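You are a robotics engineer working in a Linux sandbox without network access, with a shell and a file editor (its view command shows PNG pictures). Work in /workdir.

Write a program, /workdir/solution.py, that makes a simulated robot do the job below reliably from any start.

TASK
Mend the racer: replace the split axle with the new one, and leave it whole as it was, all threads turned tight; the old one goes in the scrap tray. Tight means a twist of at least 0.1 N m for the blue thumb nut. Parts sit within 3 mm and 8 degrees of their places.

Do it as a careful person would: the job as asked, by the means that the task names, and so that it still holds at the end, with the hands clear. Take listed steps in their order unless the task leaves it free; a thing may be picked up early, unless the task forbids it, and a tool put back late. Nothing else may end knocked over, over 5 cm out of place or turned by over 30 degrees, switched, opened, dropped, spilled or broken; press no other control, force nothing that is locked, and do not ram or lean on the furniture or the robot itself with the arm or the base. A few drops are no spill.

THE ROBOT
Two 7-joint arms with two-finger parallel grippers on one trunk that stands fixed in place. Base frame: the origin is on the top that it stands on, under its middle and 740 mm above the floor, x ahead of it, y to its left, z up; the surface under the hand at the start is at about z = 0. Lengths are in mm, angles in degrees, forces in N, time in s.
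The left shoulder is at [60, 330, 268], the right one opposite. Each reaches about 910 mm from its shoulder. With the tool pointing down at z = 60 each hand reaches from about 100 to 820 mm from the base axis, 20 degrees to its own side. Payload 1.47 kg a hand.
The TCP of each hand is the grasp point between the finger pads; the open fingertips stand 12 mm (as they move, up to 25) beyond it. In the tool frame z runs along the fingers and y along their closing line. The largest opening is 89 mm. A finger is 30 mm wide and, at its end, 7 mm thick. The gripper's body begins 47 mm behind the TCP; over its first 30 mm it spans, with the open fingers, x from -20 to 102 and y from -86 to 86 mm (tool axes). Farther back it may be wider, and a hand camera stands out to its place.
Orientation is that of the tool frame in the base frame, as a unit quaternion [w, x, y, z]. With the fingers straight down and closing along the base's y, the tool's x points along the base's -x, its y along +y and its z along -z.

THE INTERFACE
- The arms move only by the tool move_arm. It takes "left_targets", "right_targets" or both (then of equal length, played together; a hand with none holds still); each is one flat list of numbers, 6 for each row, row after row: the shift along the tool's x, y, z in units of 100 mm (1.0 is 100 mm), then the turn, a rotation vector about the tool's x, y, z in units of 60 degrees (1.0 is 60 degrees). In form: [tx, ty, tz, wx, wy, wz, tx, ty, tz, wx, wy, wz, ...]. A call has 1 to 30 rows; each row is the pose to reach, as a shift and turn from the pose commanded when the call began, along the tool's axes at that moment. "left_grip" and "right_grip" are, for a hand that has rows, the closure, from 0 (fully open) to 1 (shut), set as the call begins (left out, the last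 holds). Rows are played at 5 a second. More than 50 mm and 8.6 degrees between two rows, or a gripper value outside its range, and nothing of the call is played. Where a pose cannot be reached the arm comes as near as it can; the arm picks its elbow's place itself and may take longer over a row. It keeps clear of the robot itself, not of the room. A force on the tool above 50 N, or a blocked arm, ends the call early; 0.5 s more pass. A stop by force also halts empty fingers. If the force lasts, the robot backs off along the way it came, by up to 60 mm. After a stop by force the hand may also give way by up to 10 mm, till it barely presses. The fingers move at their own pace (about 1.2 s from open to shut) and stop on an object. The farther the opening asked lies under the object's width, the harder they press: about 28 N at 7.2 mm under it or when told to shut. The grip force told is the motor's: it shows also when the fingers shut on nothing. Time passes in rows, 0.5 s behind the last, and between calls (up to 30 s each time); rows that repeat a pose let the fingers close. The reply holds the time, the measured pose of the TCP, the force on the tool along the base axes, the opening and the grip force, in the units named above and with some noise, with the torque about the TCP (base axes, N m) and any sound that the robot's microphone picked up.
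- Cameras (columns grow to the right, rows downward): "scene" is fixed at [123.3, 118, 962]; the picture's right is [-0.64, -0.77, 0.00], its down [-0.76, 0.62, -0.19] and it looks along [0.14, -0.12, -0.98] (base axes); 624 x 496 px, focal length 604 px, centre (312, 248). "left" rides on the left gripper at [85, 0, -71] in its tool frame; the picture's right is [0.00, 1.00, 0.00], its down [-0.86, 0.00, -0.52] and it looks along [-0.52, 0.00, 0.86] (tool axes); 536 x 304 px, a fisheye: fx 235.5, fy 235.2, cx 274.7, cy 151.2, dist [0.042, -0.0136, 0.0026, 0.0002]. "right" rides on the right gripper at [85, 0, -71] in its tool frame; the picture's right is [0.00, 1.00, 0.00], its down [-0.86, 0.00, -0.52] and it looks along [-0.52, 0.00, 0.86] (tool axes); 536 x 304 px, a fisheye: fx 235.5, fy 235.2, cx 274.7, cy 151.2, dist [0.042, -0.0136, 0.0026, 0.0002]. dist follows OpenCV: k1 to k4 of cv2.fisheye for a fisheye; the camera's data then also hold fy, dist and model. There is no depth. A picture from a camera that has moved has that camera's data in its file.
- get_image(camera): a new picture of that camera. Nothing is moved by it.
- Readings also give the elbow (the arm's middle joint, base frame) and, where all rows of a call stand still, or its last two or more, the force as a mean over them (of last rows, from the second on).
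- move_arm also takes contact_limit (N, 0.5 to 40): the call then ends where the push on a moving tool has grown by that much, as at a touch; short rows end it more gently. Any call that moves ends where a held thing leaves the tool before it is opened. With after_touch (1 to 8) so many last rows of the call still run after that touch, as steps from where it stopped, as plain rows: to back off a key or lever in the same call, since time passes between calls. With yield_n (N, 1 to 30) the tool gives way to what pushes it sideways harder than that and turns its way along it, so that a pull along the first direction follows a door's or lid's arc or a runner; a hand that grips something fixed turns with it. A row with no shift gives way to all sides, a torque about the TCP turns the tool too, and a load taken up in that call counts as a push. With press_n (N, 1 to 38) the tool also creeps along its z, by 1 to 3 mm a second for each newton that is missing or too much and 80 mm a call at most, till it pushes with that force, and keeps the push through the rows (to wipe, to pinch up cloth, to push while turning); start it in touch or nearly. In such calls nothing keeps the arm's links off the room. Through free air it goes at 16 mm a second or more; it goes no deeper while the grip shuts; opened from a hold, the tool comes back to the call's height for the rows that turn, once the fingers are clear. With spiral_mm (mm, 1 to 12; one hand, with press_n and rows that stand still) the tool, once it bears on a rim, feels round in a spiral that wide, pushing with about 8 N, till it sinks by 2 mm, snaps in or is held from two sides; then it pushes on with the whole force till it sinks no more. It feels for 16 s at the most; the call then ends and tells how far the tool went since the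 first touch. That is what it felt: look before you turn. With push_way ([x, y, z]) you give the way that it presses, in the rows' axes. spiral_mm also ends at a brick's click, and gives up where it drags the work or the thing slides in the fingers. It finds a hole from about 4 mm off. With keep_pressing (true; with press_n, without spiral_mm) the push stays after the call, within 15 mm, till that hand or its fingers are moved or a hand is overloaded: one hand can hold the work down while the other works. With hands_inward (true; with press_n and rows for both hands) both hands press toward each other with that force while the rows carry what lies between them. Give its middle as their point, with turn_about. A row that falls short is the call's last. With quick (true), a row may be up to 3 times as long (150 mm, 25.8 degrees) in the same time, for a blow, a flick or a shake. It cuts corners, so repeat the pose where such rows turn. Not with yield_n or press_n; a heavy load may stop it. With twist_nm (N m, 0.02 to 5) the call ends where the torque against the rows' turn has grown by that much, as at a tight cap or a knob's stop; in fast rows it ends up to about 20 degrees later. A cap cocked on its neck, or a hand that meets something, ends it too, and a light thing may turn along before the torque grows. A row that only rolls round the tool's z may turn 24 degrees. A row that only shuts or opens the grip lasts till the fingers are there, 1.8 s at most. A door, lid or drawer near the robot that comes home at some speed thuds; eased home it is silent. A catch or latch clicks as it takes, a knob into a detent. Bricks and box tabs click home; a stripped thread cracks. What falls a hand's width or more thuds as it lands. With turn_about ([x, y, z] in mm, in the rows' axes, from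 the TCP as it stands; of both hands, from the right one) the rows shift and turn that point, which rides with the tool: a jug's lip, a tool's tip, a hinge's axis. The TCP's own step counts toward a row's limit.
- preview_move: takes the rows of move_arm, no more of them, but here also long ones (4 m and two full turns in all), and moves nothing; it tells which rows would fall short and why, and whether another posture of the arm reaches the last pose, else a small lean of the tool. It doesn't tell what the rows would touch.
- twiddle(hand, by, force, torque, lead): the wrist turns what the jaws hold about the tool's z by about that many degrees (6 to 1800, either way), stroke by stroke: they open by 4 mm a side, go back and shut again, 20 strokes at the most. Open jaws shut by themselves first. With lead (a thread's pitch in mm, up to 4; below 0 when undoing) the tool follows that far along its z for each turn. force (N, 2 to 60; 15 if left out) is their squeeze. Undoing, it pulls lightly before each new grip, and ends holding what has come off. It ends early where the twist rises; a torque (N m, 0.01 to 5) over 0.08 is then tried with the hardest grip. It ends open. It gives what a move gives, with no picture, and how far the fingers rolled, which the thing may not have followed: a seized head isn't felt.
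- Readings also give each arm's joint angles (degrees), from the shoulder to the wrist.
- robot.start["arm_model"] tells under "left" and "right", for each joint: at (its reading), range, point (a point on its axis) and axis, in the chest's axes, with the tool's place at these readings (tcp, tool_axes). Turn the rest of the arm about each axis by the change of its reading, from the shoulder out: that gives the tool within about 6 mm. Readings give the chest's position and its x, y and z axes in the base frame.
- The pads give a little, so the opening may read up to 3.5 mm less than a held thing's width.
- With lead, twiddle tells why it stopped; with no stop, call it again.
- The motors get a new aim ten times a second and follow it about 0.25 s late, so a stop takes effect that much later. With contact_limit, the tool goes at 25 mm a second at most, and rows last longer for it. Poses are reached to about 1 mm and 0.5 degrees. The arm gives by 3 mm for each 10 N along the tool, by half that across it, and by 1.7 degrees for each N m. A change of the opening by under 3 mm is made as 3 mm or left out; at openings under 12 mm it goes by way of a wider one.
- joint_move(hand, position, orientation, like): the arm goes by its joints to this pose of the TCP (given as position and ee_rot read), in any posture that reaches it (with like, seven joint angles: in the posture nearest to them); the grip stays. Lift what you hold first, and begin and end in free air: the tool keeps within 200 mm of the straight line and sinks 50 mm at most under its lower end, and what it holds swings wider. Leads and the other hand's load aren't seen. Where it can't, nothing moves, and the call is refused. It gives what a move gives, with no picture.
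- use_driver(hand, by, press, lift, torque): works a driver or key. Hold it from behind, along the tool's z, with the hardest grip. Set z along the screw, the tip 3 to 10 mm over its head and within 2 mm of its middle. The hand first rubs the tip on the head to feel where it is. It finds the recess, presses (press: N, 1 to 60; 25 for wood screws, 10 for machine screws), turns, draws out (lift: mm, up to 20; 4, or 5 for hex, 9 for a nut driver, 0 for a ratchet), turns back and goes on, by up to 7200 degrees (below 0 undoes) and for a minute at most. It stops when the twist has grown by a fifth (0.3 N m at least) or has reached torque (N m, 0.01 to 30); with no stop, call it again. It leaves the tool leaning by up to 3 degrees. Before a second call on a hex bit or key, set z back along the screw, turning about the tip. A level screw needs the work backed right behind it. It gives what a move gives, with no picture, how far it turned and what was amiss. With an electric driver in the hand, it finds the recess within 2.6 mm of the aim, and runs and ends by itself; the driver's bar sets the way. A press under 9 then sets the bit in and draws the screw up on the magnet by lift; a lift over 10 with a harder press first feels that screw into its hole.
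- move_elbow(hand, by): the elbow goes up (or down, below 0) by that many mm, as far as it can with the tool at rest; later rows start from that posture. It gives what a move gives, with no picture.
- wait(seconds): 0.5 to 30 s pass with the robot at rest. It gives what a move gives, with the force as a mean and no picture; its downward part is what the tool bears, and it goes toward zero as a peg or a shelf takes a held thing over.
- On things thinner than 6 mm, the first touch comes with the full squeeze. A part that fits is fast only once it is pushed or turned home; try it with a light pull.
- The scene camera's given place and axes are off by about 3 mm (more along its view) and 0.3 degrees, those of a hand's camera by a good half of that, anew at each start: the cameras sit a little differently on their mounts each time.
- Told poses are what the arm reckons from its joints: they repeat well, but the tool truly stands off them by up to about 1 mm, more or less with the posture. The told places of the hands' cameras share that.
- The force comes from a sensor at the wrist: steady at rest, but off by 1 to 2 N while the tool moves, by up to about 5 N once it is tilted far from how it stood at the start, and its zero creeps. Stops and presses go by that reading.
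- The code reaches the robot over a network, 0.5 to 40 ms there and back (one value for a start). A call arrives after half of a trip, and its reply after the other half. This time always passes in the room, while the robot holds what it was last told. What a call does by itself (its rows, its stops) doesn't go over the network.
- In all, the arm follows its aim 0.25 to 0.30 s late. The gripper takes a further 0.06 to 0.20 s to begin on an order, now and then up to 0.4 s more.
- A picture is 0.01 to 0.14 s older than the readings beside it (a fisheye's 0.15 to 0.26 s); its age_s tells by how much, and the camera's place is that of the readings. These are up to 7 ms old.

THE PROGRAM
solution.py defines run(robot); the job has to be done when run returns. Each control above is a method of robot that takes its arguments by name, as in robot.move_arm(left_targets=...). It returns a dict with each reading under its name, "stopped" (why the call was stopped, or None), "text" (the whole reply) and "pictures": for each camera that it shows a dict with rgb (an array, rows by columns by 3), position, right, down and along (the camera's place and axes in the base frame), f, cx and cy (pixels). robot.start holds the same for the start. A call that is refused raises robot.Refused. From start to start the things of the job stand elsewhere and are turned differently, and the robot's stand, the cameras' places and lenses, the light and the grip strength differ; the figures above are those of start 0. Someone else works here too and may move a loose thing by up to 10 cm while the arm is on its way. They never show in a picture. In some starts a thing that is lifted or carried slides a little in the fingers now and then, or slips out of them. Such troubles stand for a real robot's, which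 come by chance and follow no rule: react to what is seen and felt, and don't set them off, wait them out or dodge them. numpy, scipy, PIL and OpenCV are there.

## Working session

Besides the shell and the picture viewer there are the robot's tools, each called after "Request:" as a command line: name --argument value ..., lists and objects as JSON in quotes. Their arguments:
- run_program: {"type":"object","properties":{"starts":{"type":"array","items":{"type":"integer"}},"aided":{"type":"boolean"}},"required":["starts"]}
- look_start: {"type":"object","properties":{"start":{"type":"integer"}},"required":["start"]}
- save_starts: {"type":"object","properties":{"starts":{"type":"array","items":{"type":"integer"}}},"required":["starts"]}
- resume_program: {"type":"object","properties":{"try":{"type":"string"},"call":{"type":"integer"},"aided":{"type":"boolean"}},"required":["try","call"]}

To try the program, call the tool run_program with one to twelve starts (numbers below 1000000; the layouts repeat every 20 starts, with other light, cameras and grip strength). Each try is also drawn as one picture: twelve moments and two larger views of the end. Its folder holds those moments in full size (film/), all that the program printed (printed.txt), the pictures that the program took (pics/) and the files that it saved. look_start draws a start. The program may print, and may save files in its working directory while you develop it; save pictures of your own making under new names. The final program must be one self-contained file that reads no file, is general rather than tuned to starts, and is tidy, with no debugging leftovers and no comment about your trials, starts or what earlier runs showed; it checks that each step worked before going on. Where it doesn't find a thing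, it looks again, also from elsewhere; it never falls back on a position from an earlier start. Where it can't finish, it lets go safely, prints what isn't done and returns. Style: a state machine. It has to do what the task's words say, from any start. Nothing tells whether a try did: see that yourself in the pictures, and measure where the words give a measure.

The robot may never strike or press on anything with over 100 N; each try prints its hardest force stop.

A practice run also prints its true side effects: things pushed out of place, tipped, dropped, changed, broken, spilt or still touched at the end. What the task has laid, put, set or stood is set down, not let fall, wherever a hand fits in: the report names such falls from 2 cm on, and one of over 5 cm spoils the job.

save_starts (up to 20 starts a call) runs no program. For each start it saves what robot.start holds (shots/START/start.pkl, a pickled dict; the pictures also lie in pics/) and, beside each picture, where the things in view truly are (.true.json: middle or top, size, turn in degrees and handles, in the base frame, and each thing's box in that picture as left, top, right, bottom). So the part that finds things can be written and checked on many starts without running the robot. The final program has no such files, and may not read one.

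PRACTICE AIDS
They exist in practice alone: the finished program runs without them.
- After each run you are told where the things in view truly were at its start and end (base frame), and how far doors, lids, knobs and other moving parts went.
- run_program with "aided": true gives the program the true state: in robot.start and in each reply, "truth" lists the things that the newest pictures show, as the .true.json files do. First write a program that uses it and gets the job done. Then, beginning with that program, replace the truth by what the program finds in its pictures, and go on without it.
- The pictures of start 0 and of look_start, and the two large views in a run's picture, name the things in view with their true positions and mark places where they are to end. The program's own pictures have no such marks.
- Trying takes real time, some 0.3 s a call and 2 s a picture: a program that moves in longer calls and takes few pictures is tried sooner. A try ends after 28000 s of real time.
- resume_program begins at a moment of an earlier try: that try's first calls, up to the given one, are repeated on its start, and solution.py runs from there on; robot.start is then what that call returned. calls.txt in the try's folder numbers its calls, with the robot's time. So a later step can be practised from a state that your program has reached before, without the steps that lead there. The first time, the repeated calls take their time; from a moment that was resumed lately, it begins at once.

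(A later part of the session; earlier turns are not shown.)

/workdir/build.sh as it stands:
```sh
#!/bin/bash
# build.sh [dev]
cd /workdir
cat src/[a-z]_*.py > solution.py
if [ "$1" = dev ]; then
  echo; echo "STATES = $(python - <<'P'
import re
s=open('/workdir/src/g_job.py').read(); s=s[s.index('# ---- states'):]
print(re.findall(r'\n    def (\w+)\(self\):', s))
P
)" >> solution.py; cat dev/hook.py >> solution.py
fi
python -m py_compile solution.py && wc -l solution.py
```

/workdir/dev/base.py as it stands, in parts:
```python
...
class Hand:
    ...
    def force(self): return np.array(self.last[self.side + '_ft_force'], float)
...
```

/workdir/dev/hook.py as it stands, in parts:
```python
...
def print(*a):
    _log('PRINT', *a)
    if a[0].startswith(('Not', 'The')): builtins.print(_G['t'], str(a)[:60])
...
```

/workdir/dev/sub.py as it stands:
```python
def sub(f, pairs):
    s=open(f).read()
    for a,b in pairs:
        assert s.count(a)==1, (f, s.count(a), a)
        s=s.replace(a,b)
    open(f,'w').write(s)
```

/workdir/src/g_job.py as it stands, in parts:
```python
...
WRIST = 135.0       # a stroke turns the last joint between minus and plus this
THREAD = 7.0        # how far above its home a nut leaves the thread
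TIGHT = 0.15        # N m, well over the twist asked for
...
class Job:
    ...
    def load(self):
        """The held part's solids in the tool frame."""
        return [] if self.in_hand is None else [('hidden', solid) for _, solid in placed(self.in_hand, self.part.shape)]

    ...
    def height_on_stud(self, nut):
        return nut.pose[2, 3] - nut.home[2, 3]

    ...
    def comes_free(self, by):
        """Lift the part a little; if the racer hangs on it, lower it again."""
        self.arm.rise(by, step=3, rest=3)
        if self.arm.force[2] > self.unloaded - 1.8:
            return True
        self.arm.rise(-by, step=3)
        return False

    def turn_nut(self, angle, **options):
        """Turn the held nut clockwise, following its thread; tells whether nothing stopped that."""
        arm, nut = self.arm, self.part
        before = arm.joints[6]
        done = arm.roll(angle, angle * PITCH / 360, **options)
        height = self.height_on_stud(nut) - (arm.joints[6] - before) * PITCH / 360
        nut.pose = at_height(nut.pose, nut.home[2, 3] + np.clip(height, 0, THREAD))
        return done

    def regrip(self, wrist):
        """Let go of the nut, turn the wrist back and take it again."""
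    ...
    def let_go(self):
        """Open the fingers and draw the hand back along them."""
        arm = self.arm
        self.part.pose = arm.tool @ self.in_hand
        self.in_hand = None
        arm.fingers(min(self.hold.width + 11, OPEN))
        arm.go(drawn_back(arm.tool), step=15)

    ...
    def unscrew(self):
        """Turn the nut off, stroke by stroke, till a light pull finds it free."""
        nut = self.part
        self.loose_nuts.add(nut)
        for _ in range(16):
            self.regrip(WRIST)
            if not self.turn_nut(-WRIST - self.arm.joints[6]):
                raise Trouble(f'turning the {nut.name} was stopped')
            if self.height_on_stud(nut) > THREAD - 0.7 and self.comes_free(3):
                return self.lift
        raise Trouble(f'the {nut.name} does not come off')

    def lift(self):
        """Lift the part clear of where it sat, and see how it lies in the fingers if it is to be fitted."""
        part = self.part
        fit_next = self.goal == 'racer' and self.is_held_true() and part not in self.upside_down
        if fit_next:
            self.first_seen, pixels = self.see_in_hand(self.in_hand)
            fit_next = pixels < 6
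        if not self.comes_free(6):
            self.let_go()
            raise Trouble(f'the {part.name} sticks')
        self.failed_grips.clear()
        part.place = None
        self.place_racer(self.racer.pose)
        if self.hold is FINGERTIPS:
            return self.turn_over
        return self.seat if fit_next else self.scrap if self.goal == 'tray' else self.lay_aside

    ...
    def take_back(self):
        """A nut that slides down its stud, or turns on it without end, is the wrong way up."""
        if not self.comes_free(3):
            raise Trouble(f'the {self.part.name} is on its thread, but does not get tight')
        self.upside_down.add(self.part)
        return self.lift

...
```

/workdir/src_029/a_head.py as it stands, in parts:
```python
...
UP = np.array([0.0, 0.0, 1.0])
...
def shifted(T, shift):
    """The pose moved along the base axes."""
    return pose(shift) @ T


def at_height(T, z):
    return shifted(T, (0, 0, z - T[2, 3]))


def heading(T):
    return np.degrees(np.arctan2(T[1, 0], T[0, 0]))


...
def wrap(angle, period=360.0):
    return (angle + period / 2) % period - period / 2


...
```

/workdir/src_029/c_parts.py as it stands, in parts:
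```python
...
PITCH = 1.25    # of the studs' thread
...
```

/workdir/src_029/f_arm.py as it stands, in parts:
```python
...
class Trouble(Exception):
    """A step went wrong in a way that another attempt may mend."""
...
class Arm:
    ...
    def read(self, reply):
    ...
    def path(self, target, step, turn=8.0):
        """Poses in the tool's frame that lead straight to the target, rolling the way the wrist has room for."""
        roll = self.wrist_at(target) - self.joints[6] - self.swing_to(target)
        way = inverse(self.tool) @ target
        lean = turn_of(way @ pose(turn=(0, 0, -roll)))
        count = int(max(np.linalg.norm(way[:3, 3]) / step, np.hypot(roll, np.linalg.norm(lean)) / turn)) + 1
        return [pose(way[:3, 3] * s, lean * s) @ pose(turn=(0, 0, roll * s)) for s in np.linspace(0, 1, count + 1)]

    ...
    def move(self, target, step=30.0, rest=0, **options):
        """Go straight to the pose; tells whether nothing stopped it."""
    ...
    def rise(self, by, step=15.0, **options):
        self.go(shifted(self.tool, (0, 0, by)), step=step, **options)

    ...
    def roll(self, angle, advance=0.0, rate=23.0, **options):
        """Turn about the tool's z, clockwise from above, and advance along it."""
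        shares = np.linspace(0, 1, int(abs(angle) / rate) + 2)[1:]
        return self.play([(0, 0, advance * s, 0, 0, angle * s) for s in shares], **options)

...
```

```bash
cd /workdir; ls runs/030_start102 runs/030_start102/pics | head -20; sed -n 1,5p runs/030_start102/calls.txt | cut -c1-250; sed -n 345,420p runs/030_start102/calls.txt | cut -c1-170
```

```text
runs/030_start102:
calls.txt
film
film.png
pics
printed.txt
solution.py

runs/030_start102/pics:
000_left.json
000_left.png
000_right.json
000_right.png
000_scene.json
000_scene.png
009_scene.json
009_scene.png
011_right.json
011_right.png
014_right.json
1 1.2 s move_arm
2 2.1 s move_arm
3 6.2 s move_arm
4 8.2 s move_arm
5 9.0 s move_arm
345 538.5 s move_arm
346 539.7 s move_arm
347 540.9 s move_arm
348 542.2 s move_arm
349 542.2 s get_image
350 543.9 s move_arm
351 545.5 s move_arm
352 548.9 s move_arm
353 550.0 s move_arm
354 550.0 s get_image
355 551.3 s move_arm
356 553.7 s move_arm
357 558.7 s move_arm
358 560.0 s move_arm
359 561.2 s move_arm
360 564.4 s move_arm
361 565.5 s move_arm
362 570.1 s move_arm
363 571.2 s move_arm
364 572.2 s move_arm
365 575.4 s move_arm
366 576.7 s move_arm
367 581.7 s move_arm
368 582.9 s move_arm
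369 583.8 s move_arm
370 587.0 s move_arm
371 588.4 s move_arm
372 592.9 s move_arm
373 594.2 s move_arm
374 595.1 s move_arm
375 598.3 s move_arm
376 599.7 s move_arm
377 604.3 s move_arm
378 605.5 s move_arm
379 606.7 s move_arm
380 609.8 s move_arm
381 611.2 s move_arm
382 615.8 s move_arm
383 616.9 s move_arm
384 618.1 s move_arm
385 621.2 s move_arm
386 622.4 s move_arm
387 627.2 s move_arm
388 628.3 s move_arm
389 629.3 s move_arm
390 632.5 s move_arm
391 633.6 s move_arm
392 638.2 s move_arm
393 639.4 s move_arm
394 640.7 s move_arm
395 641.5 s move_arm
396 643.0 s wait
397 644.2 s move_arm
398 645.1 s move_arm
399 646.1 s move_arm
400 647.9 s move_arm
401 653.7 s joint_move
402 656.2 s move_arm
403 656.3 s get_image
404 659.6 s move_arm
405 659.7 s get_image
406 662.2 s move_arm
407 663.0 s move_arm
408 664.2 s move_arm
409 666.1 s move_arm
410 667.3 s move_arm
411 668.5 s move_arm
412 669.6 s move_arm
413 670.8 s move_arm
414 672.1 s move_arm
415 673.2 s move_arm
416 674.4 s move_arm
417 675.6 s move_arm
418 676.7 s move_arm
419 677.7 s move_arm
420 678.9 s move_arm
```

View /workdir/runs/030_start102/film.png

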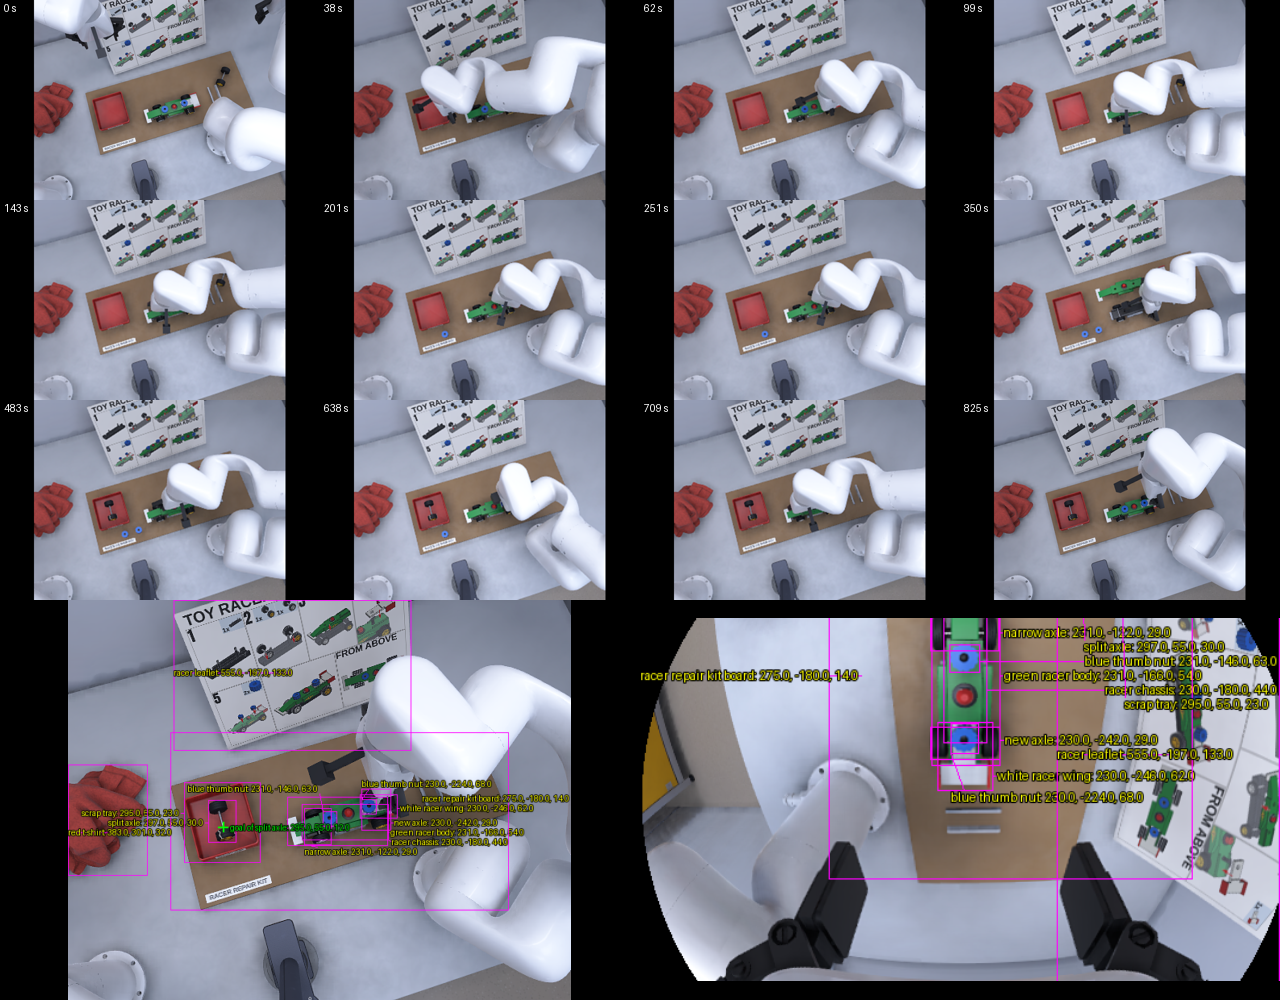

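```bash
cd /workdir && cp solution.py solution_030.py && sed -i 's/^DROP = .*/DROP = 0.0; SEED = 1; FLIP = 0.0/' dev/hook.py && ./build.sh dev
```

```text
1635 solution.py
```

Request:
run_program --starts '[102]' --aided true

```text
start 102: the program ran to its end; ended at 2330 s after 1379 calls; force stops 0; side effects: none; picture: runs/031_start102/film.png
truly, at the start (base frame, mm): narrow axle middle [230.0, -122.0, 29.0], turned -90.0 degrees; new axle middle [299.0, -420.0, 26.0], turned 49.0 degrees; green racer body middle [230.0, -166.0, 54.0], turned -90.0 degrees; white racer wing middle [230.0, -246.0, 62.0], turned -90.0 degrees; blue thumb nut middle [230.0, -146.0, 63.0], turned -90.0 degrees; blue thumb nut middle [230.0, -224.0, 68.0], turned -90.0 degrees; split axle middle [230.0, -242.0, 29.0], turned -90.0 degrees; scrap tray top [295.0, 55.0, 12.0], turned -90.0 degrees; racer leaflet middle [555.0, -197.0, 133.0], turned -87.0 degrees; scrap tray middle [295.0, 55.0, 23.0], turned -90.0 degrees; racer repair kit board middle [275.0, -180.0, 14.0], turned -90.0 degrees; racer chassis middle [230.0, -180.0, 44.0], turned -90.0 degrees; red t-shirt middle [383.0, 301.0, 32.0], its own corners (two of the hem, then the upper outer ends) [[304.0, 297.0, 1.0], [376.0, 306.0, 1.0], [432.0, 203.0, 1.0], [328.0, 378.0, 1.0]], the middle of its top edge [466.0, 280.0, 5.0], 20% lying open
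truly, at the end (base frame, mm): narrow axle middle [231.0, -122.0, 29.0], turned -91.0 degrees; new axle middle [229.0, -242.0, 29.0], turned 90.0 degrees; green racer body middle [229.0, -166.0, 54.0], turned -91.0 degrees; white racer wing middle [229.0, -246.0, 62.0], turned -91.0 degrees; blue thumb nut middle [230.0, -146.0, 63.0], turned -82.0 degrees; blue thumb nut middle [229.0, -224.0, 68.0], turned -28.0 degrees; split axle middle [297.0, 55.0, 30.0], turned -90.0 degrees; scrap tray top [295.0, 56.0, 12.0], turned -90.0 degrees; racer chassis middle [230.0, -180.0, 44.0], turned -91.0 degrees; racer repair kit board middle [275.0, -180.0, 14.0], turned -90.0 degrees; racer leaflet middle [555.0, -197.0, 133.0], turned -87.0 degrees; scrap tray middle [295.0, 56.0, 23.0], turned -90.0 degrees; red t-shirt middle [383.0, 301.0, 32.0], its own corners (two of the hem, then the upper outer ends) [[304.0, 297.0, 1.0], [376.0, 306.0, 1.0], [432.0, 203.0, 1.0], [328.0, 378.0, 1.0]], the middle of its top edge [466.0, 280.0, 5.0], 20% lying open
2330.1 ('The racer is whole again with its new axle and tight nuts;
```

```bash
cd /workdir && dev/sm.sh 031; grep -n "^STATE" runs/031_start102/log.txt | awk '{printf "%s %s %s %s | ", $2,$3,$(NF-3),$(NF-2)} END{print ""}' | cut -c1-5000
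```

```text
== 031_start102
 514 seat: the arm was stopped on its way
 532   hunt wing true [341, -330, 16] t0 a0.95 
 810 lift: the rear nut sticks
 841   hunt wing true [229, -245, 66] t2 a0.96 
 895   hunt body true [230, -165, 56] t2 a0.91 
 950   hunt new axle true [228, -242, 33] t1 a0.92 
 1122   hunt wing true [229, -246, 62] t0 a0.97 
 1254   hunt new axle true [228, -241, 29] t2 a0.96 
 1315 seat: the arm was stopped on its way
 1333   hunt body true [365, -121, 24] t0 a0.93 
 1515 seat: the arm was stopped on its way
 1533   hunt wing true [307, -281, 16] t0 a0.95 
 1715   hunt rear nut true [354, -163, 20] t90 a1.00 
 1967   hunt rear nut true [354, -164, 15] t0 a1.00 
 2147 take_back: the rear nut is on its thread, but does not get tight
make_room None None 0 | find_racer None None 15.6 | survey None None 30.9 | inspect None None 47.2 | choose None None 58.9 | grasp front board 58.9 | unscrew front board 69.1 | lift front board 143.4 | lay_aside front board 145.1 | inspect front board 159.0 | choose front board 166.1 | grasp rear board 166.1 | unscrew rear board 174.6 | lift rear board 264.3 | lay_aside rear board 265.9 | inspect rear board 280.3 | choose rear board 287.4 | grasp wing board 287.4 | lift wing board 299.1 | lay_aside wing board 300.9 | inspect wing board 314.5 | choose wing board 322.0 | grasp body board 322.0 | lift body board 329.0 | lay_aside body board 330.8 | inspect body board 342.9 | choose body board 350.7 | grasp split tray 350.7 | lift split tray 357.8 | scrap split tray 359.5 | check_tray split tray 385.3 | inspect split tray 388.9 | choose split tray 396.0 | grasp new racer 396.0 | lift new racer 418.1 | seat new racer 420.0 | inspect new racer 439.4 | choose new racer 447.1 | grasp body racer 447.1 | lift body racer 462.3 | seat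 body racer 464.3 | inspect body racer 492.3 | choose body racer 499.8 | grasp wing racer 499.8 | lift wing racer 510.6 | seat wing racer 512.3 | recover wing racer 514.0 | inspect wing racer 573.6 | choose wing racer 583.0 | grasp wing racer 583.0 | lift wing racer 647.6 | seat wing racer 649.6 | inspect wing racer 680.1 | choose wing racer 687.7 | grasp rear racer 687.7 | lift rear racer 704.1 | seat rear racer 705.9 | screw_down rear racer 715.8 | take_back rear racer 803.1 | lift rear racer 804.6 | recover rear racer 809.9 | inspect rear racer 822.1 | choose rear racer 987.0 | grasp rear board 987.0 | unscrew rear board 1000.9 | lift rear board 1087.5 | lay_aside rear board 1089.2 | inspect rear board 1102.7 | choose rear board 1109.8 | grasp wing board 1109.8 | inspect wing board 1159.2 | choose wing board 1168.2 | grasp wing board 1168.2 | lift wing board 1179.6 | lay_aside wing board 1181.2 | inspect wing board 1194.7 | choose wing board 1202.2 | grasp body board 1202.2 | lift body board 1209.9 | lay_aside body board 1211.7 | inspect body board 1232.8 | choose body board 1241.8 | grasp new racer 1241.8 | inspect new racer 1290.2 | choose new racer 1298.9 | grasp body racer 1298.9 | lift body racer 1311.2 | seat body racer 1313.1 | recover body racer 1314.7 | inspect body racer 1350.5 | choose body racer 1362.4 | grasp body racer 1362.4 | lift body racer 1406.8 | seat body racer 1408.7 | inspect body racer 1488.3 | choose body racer 1495.9 | grasp wing racer 1495.9 | lift wing racer 1510.5 | seat wing racer 1512.5 | recover wing racer 1515.2 | inspect wing racer 1570.5 | choose wing racer 1579.8 | grasp wing racer 1579.8 | lift wing racer 1640.7 | seat wing racer 1642.5 | inspect wing racer 1655.3 | choose wing racer 1662.8 | grasp rear racer 1662.8 | lift rear racer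 1675.8 | turn_over rear racer 1677.3 | inspect rear racer 1695.3 | choose rear racer 1701.5 | grasp rear racer 1701.5 | lift rear racer 1746.9 | lay_aside rear racer 1748.7 | inspect rear racer 1775.7 | choose rear racer 1787.1 | grasp rear racer 1787.1 | lift rear racer 1805.7 | seat rear racer 1807.6 | take_back rear racer 1820.6 | lift rear racer 1822.2 | lay_aside rear racer 1823.7 | inspect rear racer 1840.8 | choose rear racer 1850.8 | grasp rear racer 1850.8 | lift rear racer 1866.2 | turn_over rear racer 1868.0 | inspect rear racer 1886.2 | choose rear racer 1892.4 | grasp rear racer 1892.4 | lift rear racer 1937.7 | lay_aside rear racer 1939.2 | inspect rear racer 1984.3 | choose rear racer 1994.6 | grasp rear racer 1994.6 | lift rear racer 2042.5 | seat rear racer 2044.2 | screw_down rear racer 2057.9 | take_back rear racer 2145.2 | recover rear racer 2147.3 | inspect rear racer 2159.7 | choose rear racer 2165.7 | grasp rear racer 2165.7 | screw_down rear racer 2178.9 | inspect rear racer 2189.4 | choose rear racer 2197.2 | grasp front racer 2197.2 | lift front racer 2209.5 | seat front racer 2211.5 | screw_down front racer 2224.1 | inspect front racer 2316.2 | choose front racer 2326.8 | finish front racer 2326.8 | 
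```

```bash
cd /workdir && python dev/lg.py 031_start102 705 812 nut j | cut -c1-200 | grep -v "^preview\|^fit" | head -70
```

```text
#439 705.9 5 [0,0,-6,0,0,0]  -> [190.7,-28.3,40.9] F[-0.02,0.24,-0.35] Mz 0.01 o24.8 J[100,-4,-35,158,-5,26,-19]
STATE seat rear nut racer 705.9 # 439
#440 707.4 5 [-0.3,-0.1,-67.9,0,0,0]  -> [191,-28.5,109.3] F[0.1,0.4,-0.4] Mz 0.02 o24.8 J[98,-19,-33,155,-15,42,-12]
#441 710.8 14 [-194.2,40.1,0.5,0,0,-74.8]  -> [229.6,-223.2,108.6] F[0,0.3,-0.1] Mz 0 o24.8 J[72,-69,-48,174,-47,72,-97]
#442 712 3 [0.2,0.1,1.8,0.1,0,0.1]  -> [229.7,-222.8,106.5] F[0.11,0.34,-0.09] Mz 0.01 o24.8 J[72,-68,-49,174,-47,72,-97]
#443 SHOT 59 nut(192,27,15)y-153t0 nut(229,-223,86)y1t0
#444 713.3 3 [0.2,-0.3,4.7,0.1,0,0]  -> [229.5,-222.8,102.4] F[0.11,0.21,-0.11] Mz 0.02 o24.8 J[72,-68,-50,175,-48,71,-97]
#445 715.8 12 [0,-0.3,11.6,0.1,0,0] {c3} -> [229.7,-223.4,95.4] F[0.5,-0.4,0.3] Mz 0 o24.8 J[73,-67,-51,175,-50,70,-96] ["stopped in row 10 : touch
STATE screw_down rear nut racer 715.8 # 445
#446 720.3 20 [0,0,0.8,0,0,230.8] {'twist_nm': 0.07} -> [229.5,-223.1,94.4] F[0.3,0.1,0] Mz 0 o24.8 J[34,-50,-3,179,-3,51,101]
#447 721.5 3 [0,0,0.1,0,0,33.9] {'twist_nm': 0.07} -> [229.4,-223.2,94.3] F[0.7,0.3,-0.3] Mz 0.02 o24.8 J[29,-50,4,179,4,51,130]
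#448 722.7 1 [0,0,0,0,0,0] {g0.61} -> [229.1,-223.1,94.4] F[0.38,0.07,-0.26] Mz 0 o33.8 J[30,-50,4,179,4,51,130]
#449 725.8 13 [0,0,-0.6,0,0,-265.1]  -> [228.9,-223.1,95.7] F[0,0.2,-0.2] Mz 0.01 o33.8 J[72,-67,-51,175,-50,70,-96]
#450 727.2 1 [0,0,0,0,0,0] {g0.83} -> [229.1,-223.2,95.9] F[0.43,-0.06,0.21] Mz 0.01 o25.2 J[73,-67,-51,175,-50,70,-96]
#451 732.5 20 [0,0,0.8,0,0,231.3] {'twist_nm': 0.07} -> [229.3,-223.9,95] F[1.1,-2.4,2.4] Mz 0.02 o25.2 J[35,-50,-4,179,-4,51,102]
#452 733.7 3 [0,0,0.1,0,0,32.6] {'twist_nm': 0.07} -> [229.1,-223.8,94.9] F[2.2,-4.7,2.2] Mz 0.03 o25.2 J[29,-50,4,179,4,51,129]
#453 735.3 1 [0,0,0,0,0,0] {g0.61} -> [229.1,-223.9,94.8] F[0.23,0.03,0.06] Mz 0.01 o34.6 J[29,-50,4,179,4,51,129]
#454 738.5 13 [0,0,0.6,0,0,-264.3]  -> [229.3,-222.9,93.5] F[0,0.1,-0.1] Mz 0.01 o34.6 J[72,-65,-51,175,-49,69,-97]
#455 739.8 1 [0,0,0,0,0,0] {g0.83} -> [229.3,-223,93.6] F[0.09,-0.18,-0.04] Mz 0 o25.6 J[72,-65,-51,175,-49,69,-97]
#456 744.4 20 [0,0,0.8,0,0,231.8] {'twist_nm': 0.07} -> [229.2,-223.9,92.9] F[2.9,-2.5,-0.3] Mz 0.03 o25.2 J[34,-50,-2,179,-3,51,101]
#457 745.6 3 [0,0,0.1,0,0,33.9] {'twist_nm': 0.07} -> [229.3,-223.8,92.6] F[0.9,-4,1.4] Mz 0.01 o25.2 J[29,-49,5,179,5,51,130]
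#458 747.1 1 [0,0,0,0,0,0] {g0.61} -> [229.3,-223.9,92.5] F[0.33,0.02,-0.21] Mz 0 o34.6 J[29,-49,5,179,5,51,130]
#459 750.3 13 [0,0,-0.9,0,0,-265.3]  -> [228.8,-223.2,94.2] F[0.1,0.2,-0.4] Mz 0.01 o34.6 J[72,-65,-50,175,-49,68,-97]
#460 751.7 1 [0,0,0,0,0,0] {g0.83} -> [228.9,-223.1,94.3] F[0.31,0.18,-0.24] Mz 0.02 o25.6 J[72,-65,-50,175,-49,68,-97]
#461 756.3 20 [0,0,0.8,0,0,232] {'twist_nm': 0.07} -> [229.5,-224.1,93.3] F[3,-4.3,1.3] Mz 0.01 o25.6 J[34,-50,-2,179,-2,51,102]
#462 757.5 3 [0,0,0.1,0,0,33.1] {'twist_nm': 0.07} -> [229.1,-224.1,93.1] F[1,-3.1,2.4] Mz 0.02 o25.6 J[29,-50,5,179,5,51,130]
#463 758.9 1 [0,0,0,0,0,0] {g0.61} -> [229.1,-224.2,93] F[0.46,0.11,-0.11] Mz 0.02 o34.6 J[29,-50,5,179,5,51,130]
#464 762 13 [0,0,0.3,0,0,-265.3]  -> [228.7,-223.2,92.2] F[0.2,0.2,-0.3] Mz 0.01 o34.6 J[71,-65,-51,176,-49,68,-98]
#465 763.2 1 [0,0,0,0,0,0] {g0.83} -> [228.7,-223.2,92.2] F[0.26,0.12,-0.16] Mz 0.02 o25.6 J[71,-65,-51,176,-49,68,-98]
#466 767.8 20 [0,0,0.8,0,0,232.5] {'twist_nm': 0.07} -> [229.1,-224.1,91.8] F[3.1,-6.2,0.7] Mz 0.02 o25.6 J[34,-50,-2,179,-3,50,102]
#467 769 3 [0,0,0.1,0,0,32.5] {'twist_nm': 0.07} -> [228.8,-224.2,91.4] F[0.5,-3,1.5] Mz 0.02 o25.6 J[28,-50,6,179,5,50,130]
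#468 769.9 1 [0,0,0,0,0,0] {g0.61} -> [229,-223.3,91.1] F[0.18,-0.45,0.01] Mz 0.01 o34.6 J[29,-49,6,179,5,50,129]
#469 773.1 13 [0,0,-0.8,0,0,-264.3]  -> [229.2,-223.2,92.1] F[0.1,0.2,-0.4] Mz 0 o34.6 J[71,-65,-51,176,-49,68,-97]
#470 774.4 1 [0,0,0,0,0,0] {g0.83} -> [229.3,-223.2,92.2] F[0.21,0.28,-0.35] Mz 0.01 o25.2 J[71,-65,-51,176,-49,68,-97]
#471 779 20 [0,0,0.8,0,0,231.6] {'twist_nm': 0.07} -> [229.3,-223.8,91.9] F[0.7,0.1,-0.4] Mz 0.01 o25.2 J[34,-50,-2,179,-2,50,102]
#472 780.2 3 [0,0,0.1,0,0,33.4] {'twist_nm': 0.07} -> [229.3,-223.7,91.7] F[0.5,-4,0.8] Mz 0.03 o25.2 J[29,-49,5,179,4,50,130]
#473 781.8 1 [0,0,0,0,0,0] {g0.61} -> [229.3,-223.7,91.7] F[-0.02,0.09,-0.49] Mz 0.02 o34.6 J[29,-49,5,179,5,50,130]
#474 784.9 13 [0,0,0.6,0,0,-265.3]  -> [229.4,-223.4,90.9] F[-0.1,0.1,-0.4] Mz 0.02 o34.6 J[71,-64,-51,176,-49,67,-97]
#475 786.3 1 [0,0,0,0,0,0] {g0.83} -> [229.5,-223.4,91] F[-0.01,0.11,-0.36] Mz 0.01 o24.8 J[71,-64,-51,176,-49,67,-97]
#476 790.9 20 [0,0,0.8,0,0,232.1] {'twist_nm': 0.07} -> [229.4,-223.7,90.3] F[1.5,-0.4,-0.6] Mz 0.02 o24.8 J[34,-49,-2,179,-3,50,102]
#477 792 3 [0,0,0.1,0,0,32.8] {'twist_nm': 0.07} -> [229.2,-223.7,90.2] F[0.5,0.2,-0.4] Mz -0.01 o24.8 J[28,-49,6,179,5,50,129]
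#478 793 1 [0,0,0,0,0,0] {g0.61} -> [229.2,-223.8,90.1] F[0.22,0.25,-0.32] Mz 0.01 o33.8 J[28,-49,6,179,5,50,129]
#479 796.2 13 [0,0,-0.2,0,0,-264.2]  -> [229.2,-223.3,90.2] F[0.1,0.1,-0.4] Mz 0.01 o33.8 J[71,-64,-51,176,-49,67,-96]
#480 797.3 1 [0,0,0,0,0,0] {g0.83} -> [229.2,-223.3,90.2] F[0.22,0.13,-0.33] Mz 0.02 o25.2 J[71,-64,-51,176,-49,67,-96]
#481 801.9 20 [0,0,0.8,0,0,231.4] {'twist_nm': 0.07} -> [229.4,-223.6,89.3] F[0.4,-0.2,-0.2] Mz 0.02 o24.8 J[34,-49,-3,180,-4,50,102]
#482 803.1 3 [0,0,0.1,0,0,32.7] {'twist_nm': 0.07} -> [229.4,-223.7,89.1] F[0.5,0,-0.5] Mz 0.03 o24.8 J[29,-49,5,180,5,50,129]
STATE take_back rear nut racer 803.1 # 482
#483 804.6 5 [0,0,-3,0,0,0]  -> [229.4,-223.2,91.7] F[0.5,0.17,-0.6] Mz 0.02 o24.8 J[29,-49,5,179,5,50,130]
STATE lift rear nut racer 804.6 # 483
#484 806.4 6 [0,0,-6,0,0,0]  -> [229.5,-223.4,97.4] F[0.11,0.29,-2.92] Mz 0.01 o24.8 J[29,-51,5,179,5,52,130]
#485 807.5 3 [0,0,6,0,0,0]  -> [229.4,-223.4,93] F[1.1,-0.9,-0.5] Mz 0 o24.8 J[29,-50,5,179,5,51,130]
#486 808.7 1 [0,0,0,0,0,0] {g0.59} -> [229.3,-223.5,91.8] F[0.06,-0.13,-0.1] Mz 0.02 o36 J[29,-50,5,179,5,50,130]
#487 809.9 3 [0,0,-30.4,0,0,0]  -> [228.6,-223.5,122.9] F[0,0.1,-0.7] Mz 0.01 o36 J[29,-55,4,176,4,59,130]
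PRINT lift: the rear nut sticks
STATE recover rear nut racer 809.9 # 487
#488 811.4 wait 0  {'seconds': 1} -> [228.6,-223.4,122.8] F[0.03,0.11,-0.67] Mz 0.01 o36 J[29,-55,4,176,4,59,130]
```

```bash
cd /workdir && python dev/lg.py 031_start102 680 690 nut,new,body,wing,chassis m | grep SHOT | cut -c1-300; python dev/lg.py 031_start102 810 990 nut,new,body,wing,chassis m | grep -v "preview" | cut -c1-220 | head -60
```

```text
#420 SHOT 55 new(229,-241,29)y89t2 body(230,-165,54)y-90t0 wing(230,-245,62)y-91t0 nut(192,27,15)y-153t0 nut(192,-28,15)y-73t0 chassis(230,-180,44)y-90t0
#422 SHOT 56 new(229,-241,29)y89t2 body(230,-165,54)y-90t0 wing(230,-245,62)y-91t0 nut(192,27,15)y-153t0 nut(192,-28,15)y-73t0 chassis(230,-180,44)y-90t0
STATE inspect rear nut racer 822.1 # 493
#495 SHOT 60 new(228,-242,33)y89t1 body(230,-165,56)y-91t2 wing(229,-245,66)y-91t2 nut(192,27,15)y-153t0 nut(230,-223,72)y37t2 chassis(230,-180,47)y-91t2
#497 SHOT 61 new(228,-242,33)y89t1 body(230,-165,56)y-91t2 wing(229,-245,66)y-91t2 nut(192,27,15)y-153t0 nut(230,-223,72)y37t2 chassis(230,-180,47)y-91t2
fit racer [60,61] at [230.8,-179.8,0,0,0,89.1] moved [-0.7,-0.9,0,0,0,-0.2] agree 0.65
fit nut [60,61] at [229.7,-223.2,71.6,-0.2,0.3,89.1] moved [0.6,0.5,3.6,0.1,0.3,0] agree 1.00
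fit wing [60,61] at [228.8,-266.9,67.7,-0.1,-1,88.8] moved [0.9,0.7,5.7,-0.7,-0.6,-0.3] agree 0.96
#500 SHOT 62 new(228,-242,33)y89t1 body(230,-165,56)y-91t2 wing(229,-245,66)y-91t2 nut(192,27,15)y-153t0 nut(230,-223,72)y37t2 chassis(230,-180,47)y-91t2
#502 SHOT 63 new(228,-242,33)y89t1 body(230,-165,56)y-91t2 wing(229,-245,66)y-91t2 nut(192,27,15)y-153t0 nut(230,-223,72)y37t2 chassis(230,-180,47)y-91t2
#504 SHOT 64 new(228,-242,33)y89t1 body(230,-165,56)y-91t2 wing(229,-245,66)y-91t2 nut(192,27,15)y-153t0 nut(230,-223,72)y37t2 chassis(230,-180,47)y-91t2
HUNT wing [62,63,64] [229.7,-245.1,66.1] h89 t0 agree 0.96 true [([229,-245,66],-91,2)]
#510 SHOT 65 new(228,-242,33)y89t1 body(230,-165,56)y-91t2 wing(229,-245,66)y-91t2 nut(192,27,15)y-153t0 nut(230,-223,72)y37t2 chassis(230,-180,47)y-91t2
#516 SHOT 66 new(228,-242,33)y89t1 body(230,-165,56)y-91t2 wing(229,-245,66)y-91t2 nut(192,27,15)y-153t0 nut(230,-223,72)y37t2 chassis(230,-180,47)y-91t2
#518 SHOT 67 new(228,-242,33)y89t1 body(230,-165,56)y-91t2 wing(229,-245,66)y-91t2 nut(192,27,15)y-153t0 nut(230,-223,72)y37t2 chassis(230,-180,47)y-91t2
HUNT wing [65,66,67] [229.4,-245.2,66.8] h89 t1 agree 0.94 true [([229,-245,66],-91,2)]
fit body [60,61] at [230.4,-184.2,48.6,-1.1,1.4,88.9] moved [0.6,0.4,2.6,0.2,1.6,-0.3] agree 0.94
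#521 SHOT 68 new(228,-242,33)y89t1 body(230,-165,56)y-91t2 wing(229,-245,66)y-91t2 nut(192,27,15)y-153t0 nut(230,-223,72)y37t2 chassis(230,-180,47)y-91t2
#523 SHOT 69 new(228,-242,33)y89t1 body(230,-165,56)y-91t2 wing(229,-245,66)y-91t2 nut(192,27,15)y-153t0 nut(230,-223,72)y37t2 chassis(230,-180,47)y-91t2
#525 SHOT 70 new(228,-242,33)y89t1 body(230,-165,56)y-91t2 wing(229,-245,66)y-91t2 nut(192,27,15)y-153t0 nut(230,-223,72)y37t2 chassis(230,-180,47)y-91t2
HUNT body [68,69,70] [230.4,-165.6,54.1] h89 t2 agree 0.91 true [([230,-165,56],-91,2)]
#531 SHOT 71 new(228,-242,33)y89t1 body(230,-165,56)y-91t2 wing(229,-245,66)y-91t2 nut(192,27,15)y-153t0 nut(230,-223,72)y37t2 chassis(230,-180,47)y-91t2
#536 SHOT 72 new(228,-242,33)y89t1 body(230,-165,56)y-91t2 wing(229,-245,66)y-91t2 nut(192,27,15)y-153t0 nut(230,-223,72)y37t2 chassis(230,-180,47)y-91t2
#538 SHOT 73 new(228,-242,33)y89t1 body(230,-165,56)y-91t2 wing(229,-245,66)y-91t2 nut(192,27,15)y-153t0 nut(230,-223,72)y37t2 chassis(230,-180,47)y-91t2
HUNT body [71,72,73] [230.3,-165.5,55.5] h89 t2 agree 0.95 true [([230,-165,56],-91,2)]
fit axle [60,61] at [228.5,-241.9,32.8,0,0,88.6] moved [-0.1,1.4,4.3,0,0,-0.5] agree 0.89
#541 SHOT 74 new(228,-242,33)y89t1 body(230,-165,56)y-91t2 wing(229,-245,66)y-91t2 nut(192,27,15)y-153t0 nut(230,-223,72)y37t2 chassis(230,-180,47)y-91t2
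#543 SHOT 75 new(228,-242,33)y89t1 body(230,-165,56)y-91t2 wing(229,-245,66)y-91t2 nut(192,27,15)y-153t0 nut(230,-223,72)y37t2 chassis(230,-180,47)y-91t2
#545 SHOT 76 new(228,-242,33)y89t1 body(230,-165,56)y-91t2 wing(229,-245,66)y-91t2 nut(192,27,15)y-153t0 nut(230,-223,72)y37t2 chassis(230,-180,47)y-91t2
HUNT new axle [74,75,76] [228.7,-241.7,31.4] h-92 t162 agree 0.92 true [([228,-242,33],89,1)]
#551 SHOT 77 new(228,-242,33)y89t1 body(230,-165,56)y-91t2 wing(229,-245,66)y-91t2 nut(192,27,15)y-153t0 nut(230,-223,72)y37t2 chassis(230,-180,47)y-91t2
#557 SHOT 78 new(228,-242,33)y89t1 body(230,-165,56)y-91t2 wing(229,-245,66)y-91t2 nut(192,27,15)y-153t0 nut(230,-223,72)y37t2 chassis(230,-180,47)y-91t2
#559 SHOT 79 new(228,-242,33)y89t1 body(230,-165,56)y-91t2 wing(229,-245,66)y-91t2 nut(192,27,15)y-153t0 nut(230,-223,72)y37t2 chassis(230,-180,47)y-91t2
HUNT new axle [77,78,79] [228.5,-242,32.6] h-91 t169 agree 0.87 true [([228,-242,33],89,1)]
STATE choose rear nut racer 987 # 559
STATE grasp rear nut board 987 # 559
```

```bash
cd /workdir && python dev/lg.py 031_start102 1087 1300 new,body,wing,chassis m | grep  "SHOT\|STATE\|HUNT" | cut -c1-200 | head -70
```

```text
STATE lift rear nut board 1087.5 # 615
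STATE lay_aside rear nut board 1089.2 # 616
#630 SHOT 80 new(228,-241,29)y89t2 body(230,-165,54)y-91t0 wing(229,-246,62)y-92t0 chassis(230,-179,44)y-90t0
STATE inspect rear nut board 1102.7 # 630
#632 SHOT 81 new(228,-241,29)y89t2 body(230,-165,54)y-91t0 wing(229,-246,62)y-92t0 chassis(230,-179,44)y-90t0
#634 SHOT 82 new(228,-241,29)y89t2 body(230,-165,54)y-91t0 wing(229,-246,62)y-92t0 chassis(230,-179,44)y-90t0
STATE choose rear nut board 1109.8 # 634
STATE grasp wing board 1109.8 # 634
#637 SHOT 83 new(228,-241,29)y89t2 body(230,-165,54)y-91t0 wing(229,-246,62)y-92t0 chassis(230,-179,44)y-90t0
#639 SHOT 84 new(228,-241,29)y89t2 body(230,-165,54)y-91t0 wing(229,-246,62)y-92t0 chassis(230,-179,44)y-90t0
#641 SHOT 85 new(228,-241,29)y89t2 body(230,-165,54)y-91t0 wing(229,-246,62)y-92t0 chassis(230,-179,44)y-90t0
HUNT wing [83,84,85] [228.9,-246.4,61.4] h88 t1 agree 0.97 true [([229,-246,62],-92,0)]
#647 SHOT 86 new(228,-241,29)y89t2 body(230,-165,54)y-91t0 wing(229,-246,62)y-92t0 chassis(230,-179,44)y-90t0
#653 SHOT 87 new(228,-241,29)y89t2 body(230,-165,54)y-91t0 wing(229,-246,62)y-92t0 chassis(230,-179,44)y-90t0
#655 SHOT 88 new(228,-241,29)y89t2 body(230,-165,54)y-91t0 wing(229,-246,62)y-92t0 chassis(230,-179,44)y-90t0
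HUNT wing [86,87,88] [228.8,-246.5,61.8] h88 t1 agree 0.94 true [([229,-246,62],-92,0)]
STATE inspect wing board 1159.2 # 655
#657 SHOT 89 new(228,-241,29)y89t2 body(230,-165,54)y-91t0 wing(229,-246,62)y-92t0 chassis(230,-179,44)y-90t0
#659 SHOT 90 new(228,-241,29)y89t2 body(230,-165,54)y-91t0 wing(229,-246,62)y-92t0 chassis(230,-179,44)y-90t0
STATE choose wing board 1168.2 # 659
STATE grasp wing board 1168.2 # 659
STATE lift wing board 1179.6 # 667
STATE lay_aside wing board 1181.2 # 668
#682 SHOT 91 new(228,-241,29)y89t2 body(230,-165,54)y-91t0 wing(324,-287,16)y-92t0 chassis(230,-179,44)y-90t0
STATE inspect wing board 1194.7 # 682
#684 SHOT 92 new(228,-241,29)y89t2 body(230,-165,54)y-91t0 wing(324,-287,16)y-92t0 chassis(230,-179,44)y-90t0
#686 SHOT 93 new(228,-241,29)y89t2 body(230,-165,54)y-91t0 wing(324,-287,16)y-92t0 chassis(230,-179,44)y-90t0
STATE choose wing board 1202.2 # 686
STATE grasp body board 1202.2 # 686
STATE lift body board 1209.9 # 691
STATE lay_aside body board 1211.7 # 692
#708 SHOT 94 new(228,-241,29)y89t2 body(365,-121,24)y-92t0 wing(324,-287,16)y-92t0 chassis(230,-179,44)y-90t0
STATE inspect body board 1232.8 # 708
#711 SHOT 95 new(228,-241,29)y89t2 body(365,-121,24)y-92t0 wing(324,-287,16)y-92t0 chassis(230,-179,44)y-90t0
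#713 SHOT 96 new(228,-241,29)y89t2 body(365,-121,24)y-92t0 wing(324,-287,16)y-92t0 chassis(230,-179,44)y-90t0
STATE choose body board 1241.8 # 713
STATE grasp new axle racer 1241.8 # 713
#716 SHOT 97 new(228,-241,29)y89t2 body(365,-121,24)y-92t0 wing(324,-287,16)y-92t0 chassis(230,-179,44)y-90t0
#718 SHOT 98 new(228,-241,29)y89t2 body(365,-121,24)y-92t0 wing(324,-287,16)y-92t0 chassis(230,-179,44)y-90t0
#720 SHOT 99 new(228,-241,29)y89t2 body(365,-121,24)y-92t0 wing(324,-287,16)y-92t0 chassis(230,-179,44)y-90t0
HUNT new axle [97,98,99] [228.4,-241.3,27.5] h88 t167 agree 0.96 true [([228,-241,29],89,2)]
#726 SHOT 100 new(228,-241,29)y89t2 body(365,-121,24)y-92t0 wing(324,-287,16)y-92t0 chassis(230,-179,44)y-90t0
#732 SHOT 101 new(228,-241,29)y89t2 body(365,-121,24)y-92t0 wing(324,-287,16)y-92t0 chassis(230,-179,44)y-90t0
#734 SHOT 102 new(228,-241,29)y89t2 body(365,-121,24)y-92t0 wing(324,-287,16)y-92t0 chassis(230,-179,44)y-90t0
HUNT new axle [100,101,102] [228.5,-241.3,28.3] h-92 t167 agree 0.91 true [([228,-241,29],89,2)]
STATE inspect new axle racer 1290.2 # 734
#736 SHOT 103 new(228,-241,29)y89t2 body(365,-121,24)y-92t0 wing(324,-287,16)y-92t0 chassis(230,-179,44)y-90t0
#738 SHOT 104 new(228,-241,29)y89t2 body(365,-121,24)y-92t0 wing(324,-287,16)y-92t0 chassis(230,-179,44)y-90t0
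STATE choose new axle racer 1298.9 # 738
STATE grasp body racer 1298.9 # 738
```

```bash
cd /workdir && python - <<'P'
import re,glob
from collections import defaultdict
for d in sorted(glob.glob('runs/02[089]_*')+glob.glob('runs/031*')):
    try: L=open(d+'/log.txt').read().split('\n')
    except: continue
    st='';prev=None;un=None;out=[]
    for l in L:
        if l.startswith('STATE'): st=' '.join(l.split()[1:3])
        m=re.match(r'  #(\d+) ([\d.]+) move_ (\d+) (\[.*?\]) (.*?)-> (\[.*?\]) F(\[.*?\])',l)
        if not m: continue
        row=eval(m[4]); p=eval(m[6]); F=eval(m[7])
        if st.startswith(('unscrew','take_back')) and abs(row[2]+3)<.05 and not any(row[3:]) and prev:
            out.append(f"{st[0]}{st.split()[1][0]} dz{p[2]-prev[0][2]:.1f} F{F[2]:.1f}")
        if st.startswith('lift') and 'nut' not in st and False: pass
        if st.startswith('lift') and st.split()[1] in('front','rear') and abs(row[2]+6)<.05 and prev and p[2]>80: out.append(f"L{F[2]:.1f}")
        prev=(p,F)
    print(d[5:],' '.join(out))
P
```

```text
020_start55 uf dz2.4 F-2.6 uf dz3.3 F-0.1 L-0.1 ur dz2.9 F0.0 L-0.0
020_start61 uf dz2.6 F-2.3 uf dz3.3 F-0.1 L-0.1 uf dz3.2 F-0.2 L-0.2 ur dz2.7 F-0.8 L-0.6
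020_start62 uf dz3.1 F-0.1 L-0.0 ur dz2.9 F0.1 L0.0 tr dz2.7 F-1.0 L-0.8
020_start64 uf dz2.2 F-2.1 uf dz3.2 F0.0 L0.1 ur dz3.3 F0.5 L0.4 tf dz2.9 F0.9 L0.9 tf dz1.9 F1.6 L1.6
020_start65 uf dz2.7 F-1.8 uf dz3.2 F0.4 L0.2 ur dz3.0 F0.4 L0.3
020_start68 uf dz2.6 F-2.3 uf dz2.6 F-2.4 uf dz2.5 F-0.2 L-0.2 ur dz2.3 F-2.3 ur dz3.2 F-0.1 L-0.1
020_start74 uf dz3.6 F0.1 L-0.0 ur dz2.9 F0.1 L0.1
020_start77 uf dz2.1 F-2.9 uf dz3.1 F-0.1 L0.0 ur dz3.1 F-0.2 L-0.3 tr dz3.0 F-0.5 L-0.5
028_start43 uf dz1.8 F-2.8 uf dz3.3 F-0.6 L-0.5 ur dz3.1 F-0.2 L-0.5
028_start50 uf dz2.2 F-3.0 uf dz3.4 F-0.7 L-0.2 ur dz2.8 F-0.2 L0.1
028_start58 uf dz2.7 F-1.8 uf dz2.7 F0.3 L0.3 ur dz3.0 F0.2 L0.0
028_start62 uf dz3.4 F-0.1 L-0.2 ur dz2.9 F0.1 L0.1
028_start64 uf dz2.4 F-2.1 uf dz3.1 F0.1 L-0.1 ur dz2.9 F0.1 L0.1 tr dz2.9 F0.8 L0.7
028_start71 uf dz2.2 F0.1 L-0.1 ur dz2.8 F-0.4 L-0.2 tr dz3.1 F0.2 L0.1
028_start74 uf dz2.7 F0.0 L-0.1 ur dz3.2 F0.0 L0.2
028_start77 uf dz1.9 F-2.4 uf dz2.5 F-0.1 L0.0 ur dz2.8 F-0.3 L-0.3
029_start40 uf dz2.2 F-2.4 uf dz2.1 F-2.5 uf dz3.0 F0.2 L-0.1 ur dz2.9 F-0.1 L-0.1
029_start43 uf dz1.3 F-2.8 uf dz3.0 F-0.2 L-0.3 ur dz3.4 F-0.2 L-0.3
029_start48 uf dz2.1 F-1.8 uf dz3.4 F0.4 L-0.2 ur dz2.1 F-2.4 ur dz2.6 F0.2 L0.6
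029_start50 uf dz2.3 F-2.8 uf dz1.9 F-2.9 uf dz3.5 F-0.3 L-0.9 ur dz2.1 F-0.5 L-0.9 L-0.6
029_start55 uf dz1.9 F-2.2 uf dz3.0 F-0.1 L-0.1 ur dz4.0 F0.0 L-0.0
029_start58 uf dz2.3 F-2.0 uf dz3.2 F0.1 L0.3 ur dz2.7 F0.2 L0.1 tr dz3.3 F0.5 L0.4
029_start74 uf dz3.1 F-0.1 L-0.1 ur dz2.5 F-0.2 L-0.1 tr dz3.4 F-0.2 L-0.2
031_start102 uf dz3.2 F-0.5 L-0.3 ur dz3.2 F-0.3 L-0.2 tr dz2.6 F-0.6 L-2.9 ur dz1.6 F-3.1 ur dz2.4 F-3.0 ur dz2.3 F-3.0 ur dz2.3 F-2.9 ur dz2.4 F-3.0 ur dz2.9 F-1.0 L-0.9 tr dz2.7 F-1.1 L-1.4 tr dz2.4 F-3.1
```

```bash
cd /workdir && python dev/lg.py 031_start102 174 200 nut j | cut -c1-170 | grep -v "^preview\|^fit" | head -9; python - <<'P'
import sys; sys.path.insert(0,'dev')
from sub import sub
sub('src/g_job.py', [
('''        """Lift the part a little; if the racer hangs on it, lower it again."""
        self.arm.rise(by, step=3, rest=3)
        if self.arm.force[2] > self.unloaded - 1.8:
            return True
        self.arm.rise(-by, step=3)
        return False
''', '''        """Lift the part a little; if the racer hangs on it, press that back down into its jig."""
        arm = self.arm
        arm.rise(by, step=3, rest=3)
        if arm.force[2] > self.unloaded - 1.8:
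            return True
        arm.move(shifted(arm.tool, UP * -15), step=1, contact_limit=7)
        return False
'''),
('''        before = arm.joints[6]
        done = arm.roll(angle, angle * PITCH / 360, **options)
        height = self.height_on_stud(nut) - (arm.joints[6] - before) * PITCH / 360
        nut.pose = at_height(nut.pose, nut.home[2, 3] + np.clip(height, 0, THREAD))
''', '''        wrist, yaw = arm.joints[6], heading(arm.tool)
        done = arm.roll(angle, angle * PITCH / 360, **options)
        turned = arm.joints[6] - wrist
        turned += wrap(yaw - heading(arm.tool) - turned)    # the other joints may take a share of the roll
        height = self.height_on_stud(nut) - turned * PITCH / 360
        nut.pose = at_height(nut.pose, nut.home[2, 3] + np.clip(height, 0, THREAD))
'''),
('''        for _ in range(16):
            self.regrip(WRIST)''', '''        for _ in range(STROKES):
            self.regrip(WRIST)'''),
('''        for _ in range(16):
            if arm.joints[6] > WRIST - 30:''', '''        for _ in range(STROKES):
            if arm.joints[6] > WRIST / 2:'''),
('''THREAD = 7.0 ''', '''STROKES = 18        # about twice as many as a nut needs
THREAD = 7.0 '''),
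('''        if not self.comes_free(3):
            raise Trouble(f'the {self.part.name} is on its thread''', '''        if not self.comes_free(6):
            raise Trouble(f'the {self.part.name} is on its thread'''),
('''        if not self.comes_free(6):
            self.let_go()
''', '''        if not self.comes_free(6):
            self.upside_down.discard(part)
            self.let_go()
'''),
])
P
./build.sh dev; python - <<'P'
import pickle
s=pickle.load(open('/workdir/shots/0/start.pkl','rb')); print(s['arm_model']['right']['range'])
P
```

```text
#98 174.6 1 [0,0,0,0,0,0] {g0.83} -> [230.5,-224.5,88.4] F[-0.32,0.05,0] Mz 0.01 o25.6 J[36,-49,-6,179,-6,49,-54]
STATE unscrew rear nut board 174.6 # 98
#99 175.5 1 [0,0,0,0,0,0] {g0.61} -> [230.5,-224.5,88.3] F[-0.32,0.05,-0.1] Mz 0.01 o34.6 J[36,-49,-6,179,-6,49,-54]
#100 178.1 10 [0,0,0.2,0,0,188.7]  -> [230.4,-224.3,88.3] F[-0.2,0,-0.3] Mz 0.01 o34.6 J[10,-52,31,178,30,54,110]
#101 179.4 1 [0,0,0,0,0,0] {g0.83} -> [231,-224.6,88.2] F[-0.72,-0.03,-0.05] Mz 0 o25.2 J[10,-52,31,178,30,54,110]
#102 182.2 11 [0,0,-0.9,0,0,-245.4]  -> [230.7,-224.4,88.9] F[-0.5,-0.4,-0.1] Mz 0.02 o25.2 J[49,-51,-25,179,-24,52,-98]
#103 183.4 1 [0,0,0,0,0,0] {g0.61} -> [230.7,-224.4,88.9] F[-0.27,0.02,-0.25] Mz 0.01 o34.6 J[49,-51,-25,179,-24,52,-98]
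#104 186.3 12 [0,0,0.1,0,0,233.3]  -> [230.7,-224.3,89.1] F[-0.3,0.1,-0.1] Mz 0.02 o34.6 J[11,-52,29,178,28,54,100]
#105 187.5 1 [0,0,0,0,0,0] {g0.83} -> [230.6,-224.2,89.1] F[-0.66,0.15,0.03] Mz 0.02 o25.6 J[12,-52,29,178,28,54,100]

1640 solution.py
[[-175.0, 175.0], [-116.0, 118.0], [-175.0, 175.0], [-3.0, 181.0], [-175.0, 175.0], [-95.0, 178.0], [-175.0, 175.0]]
```

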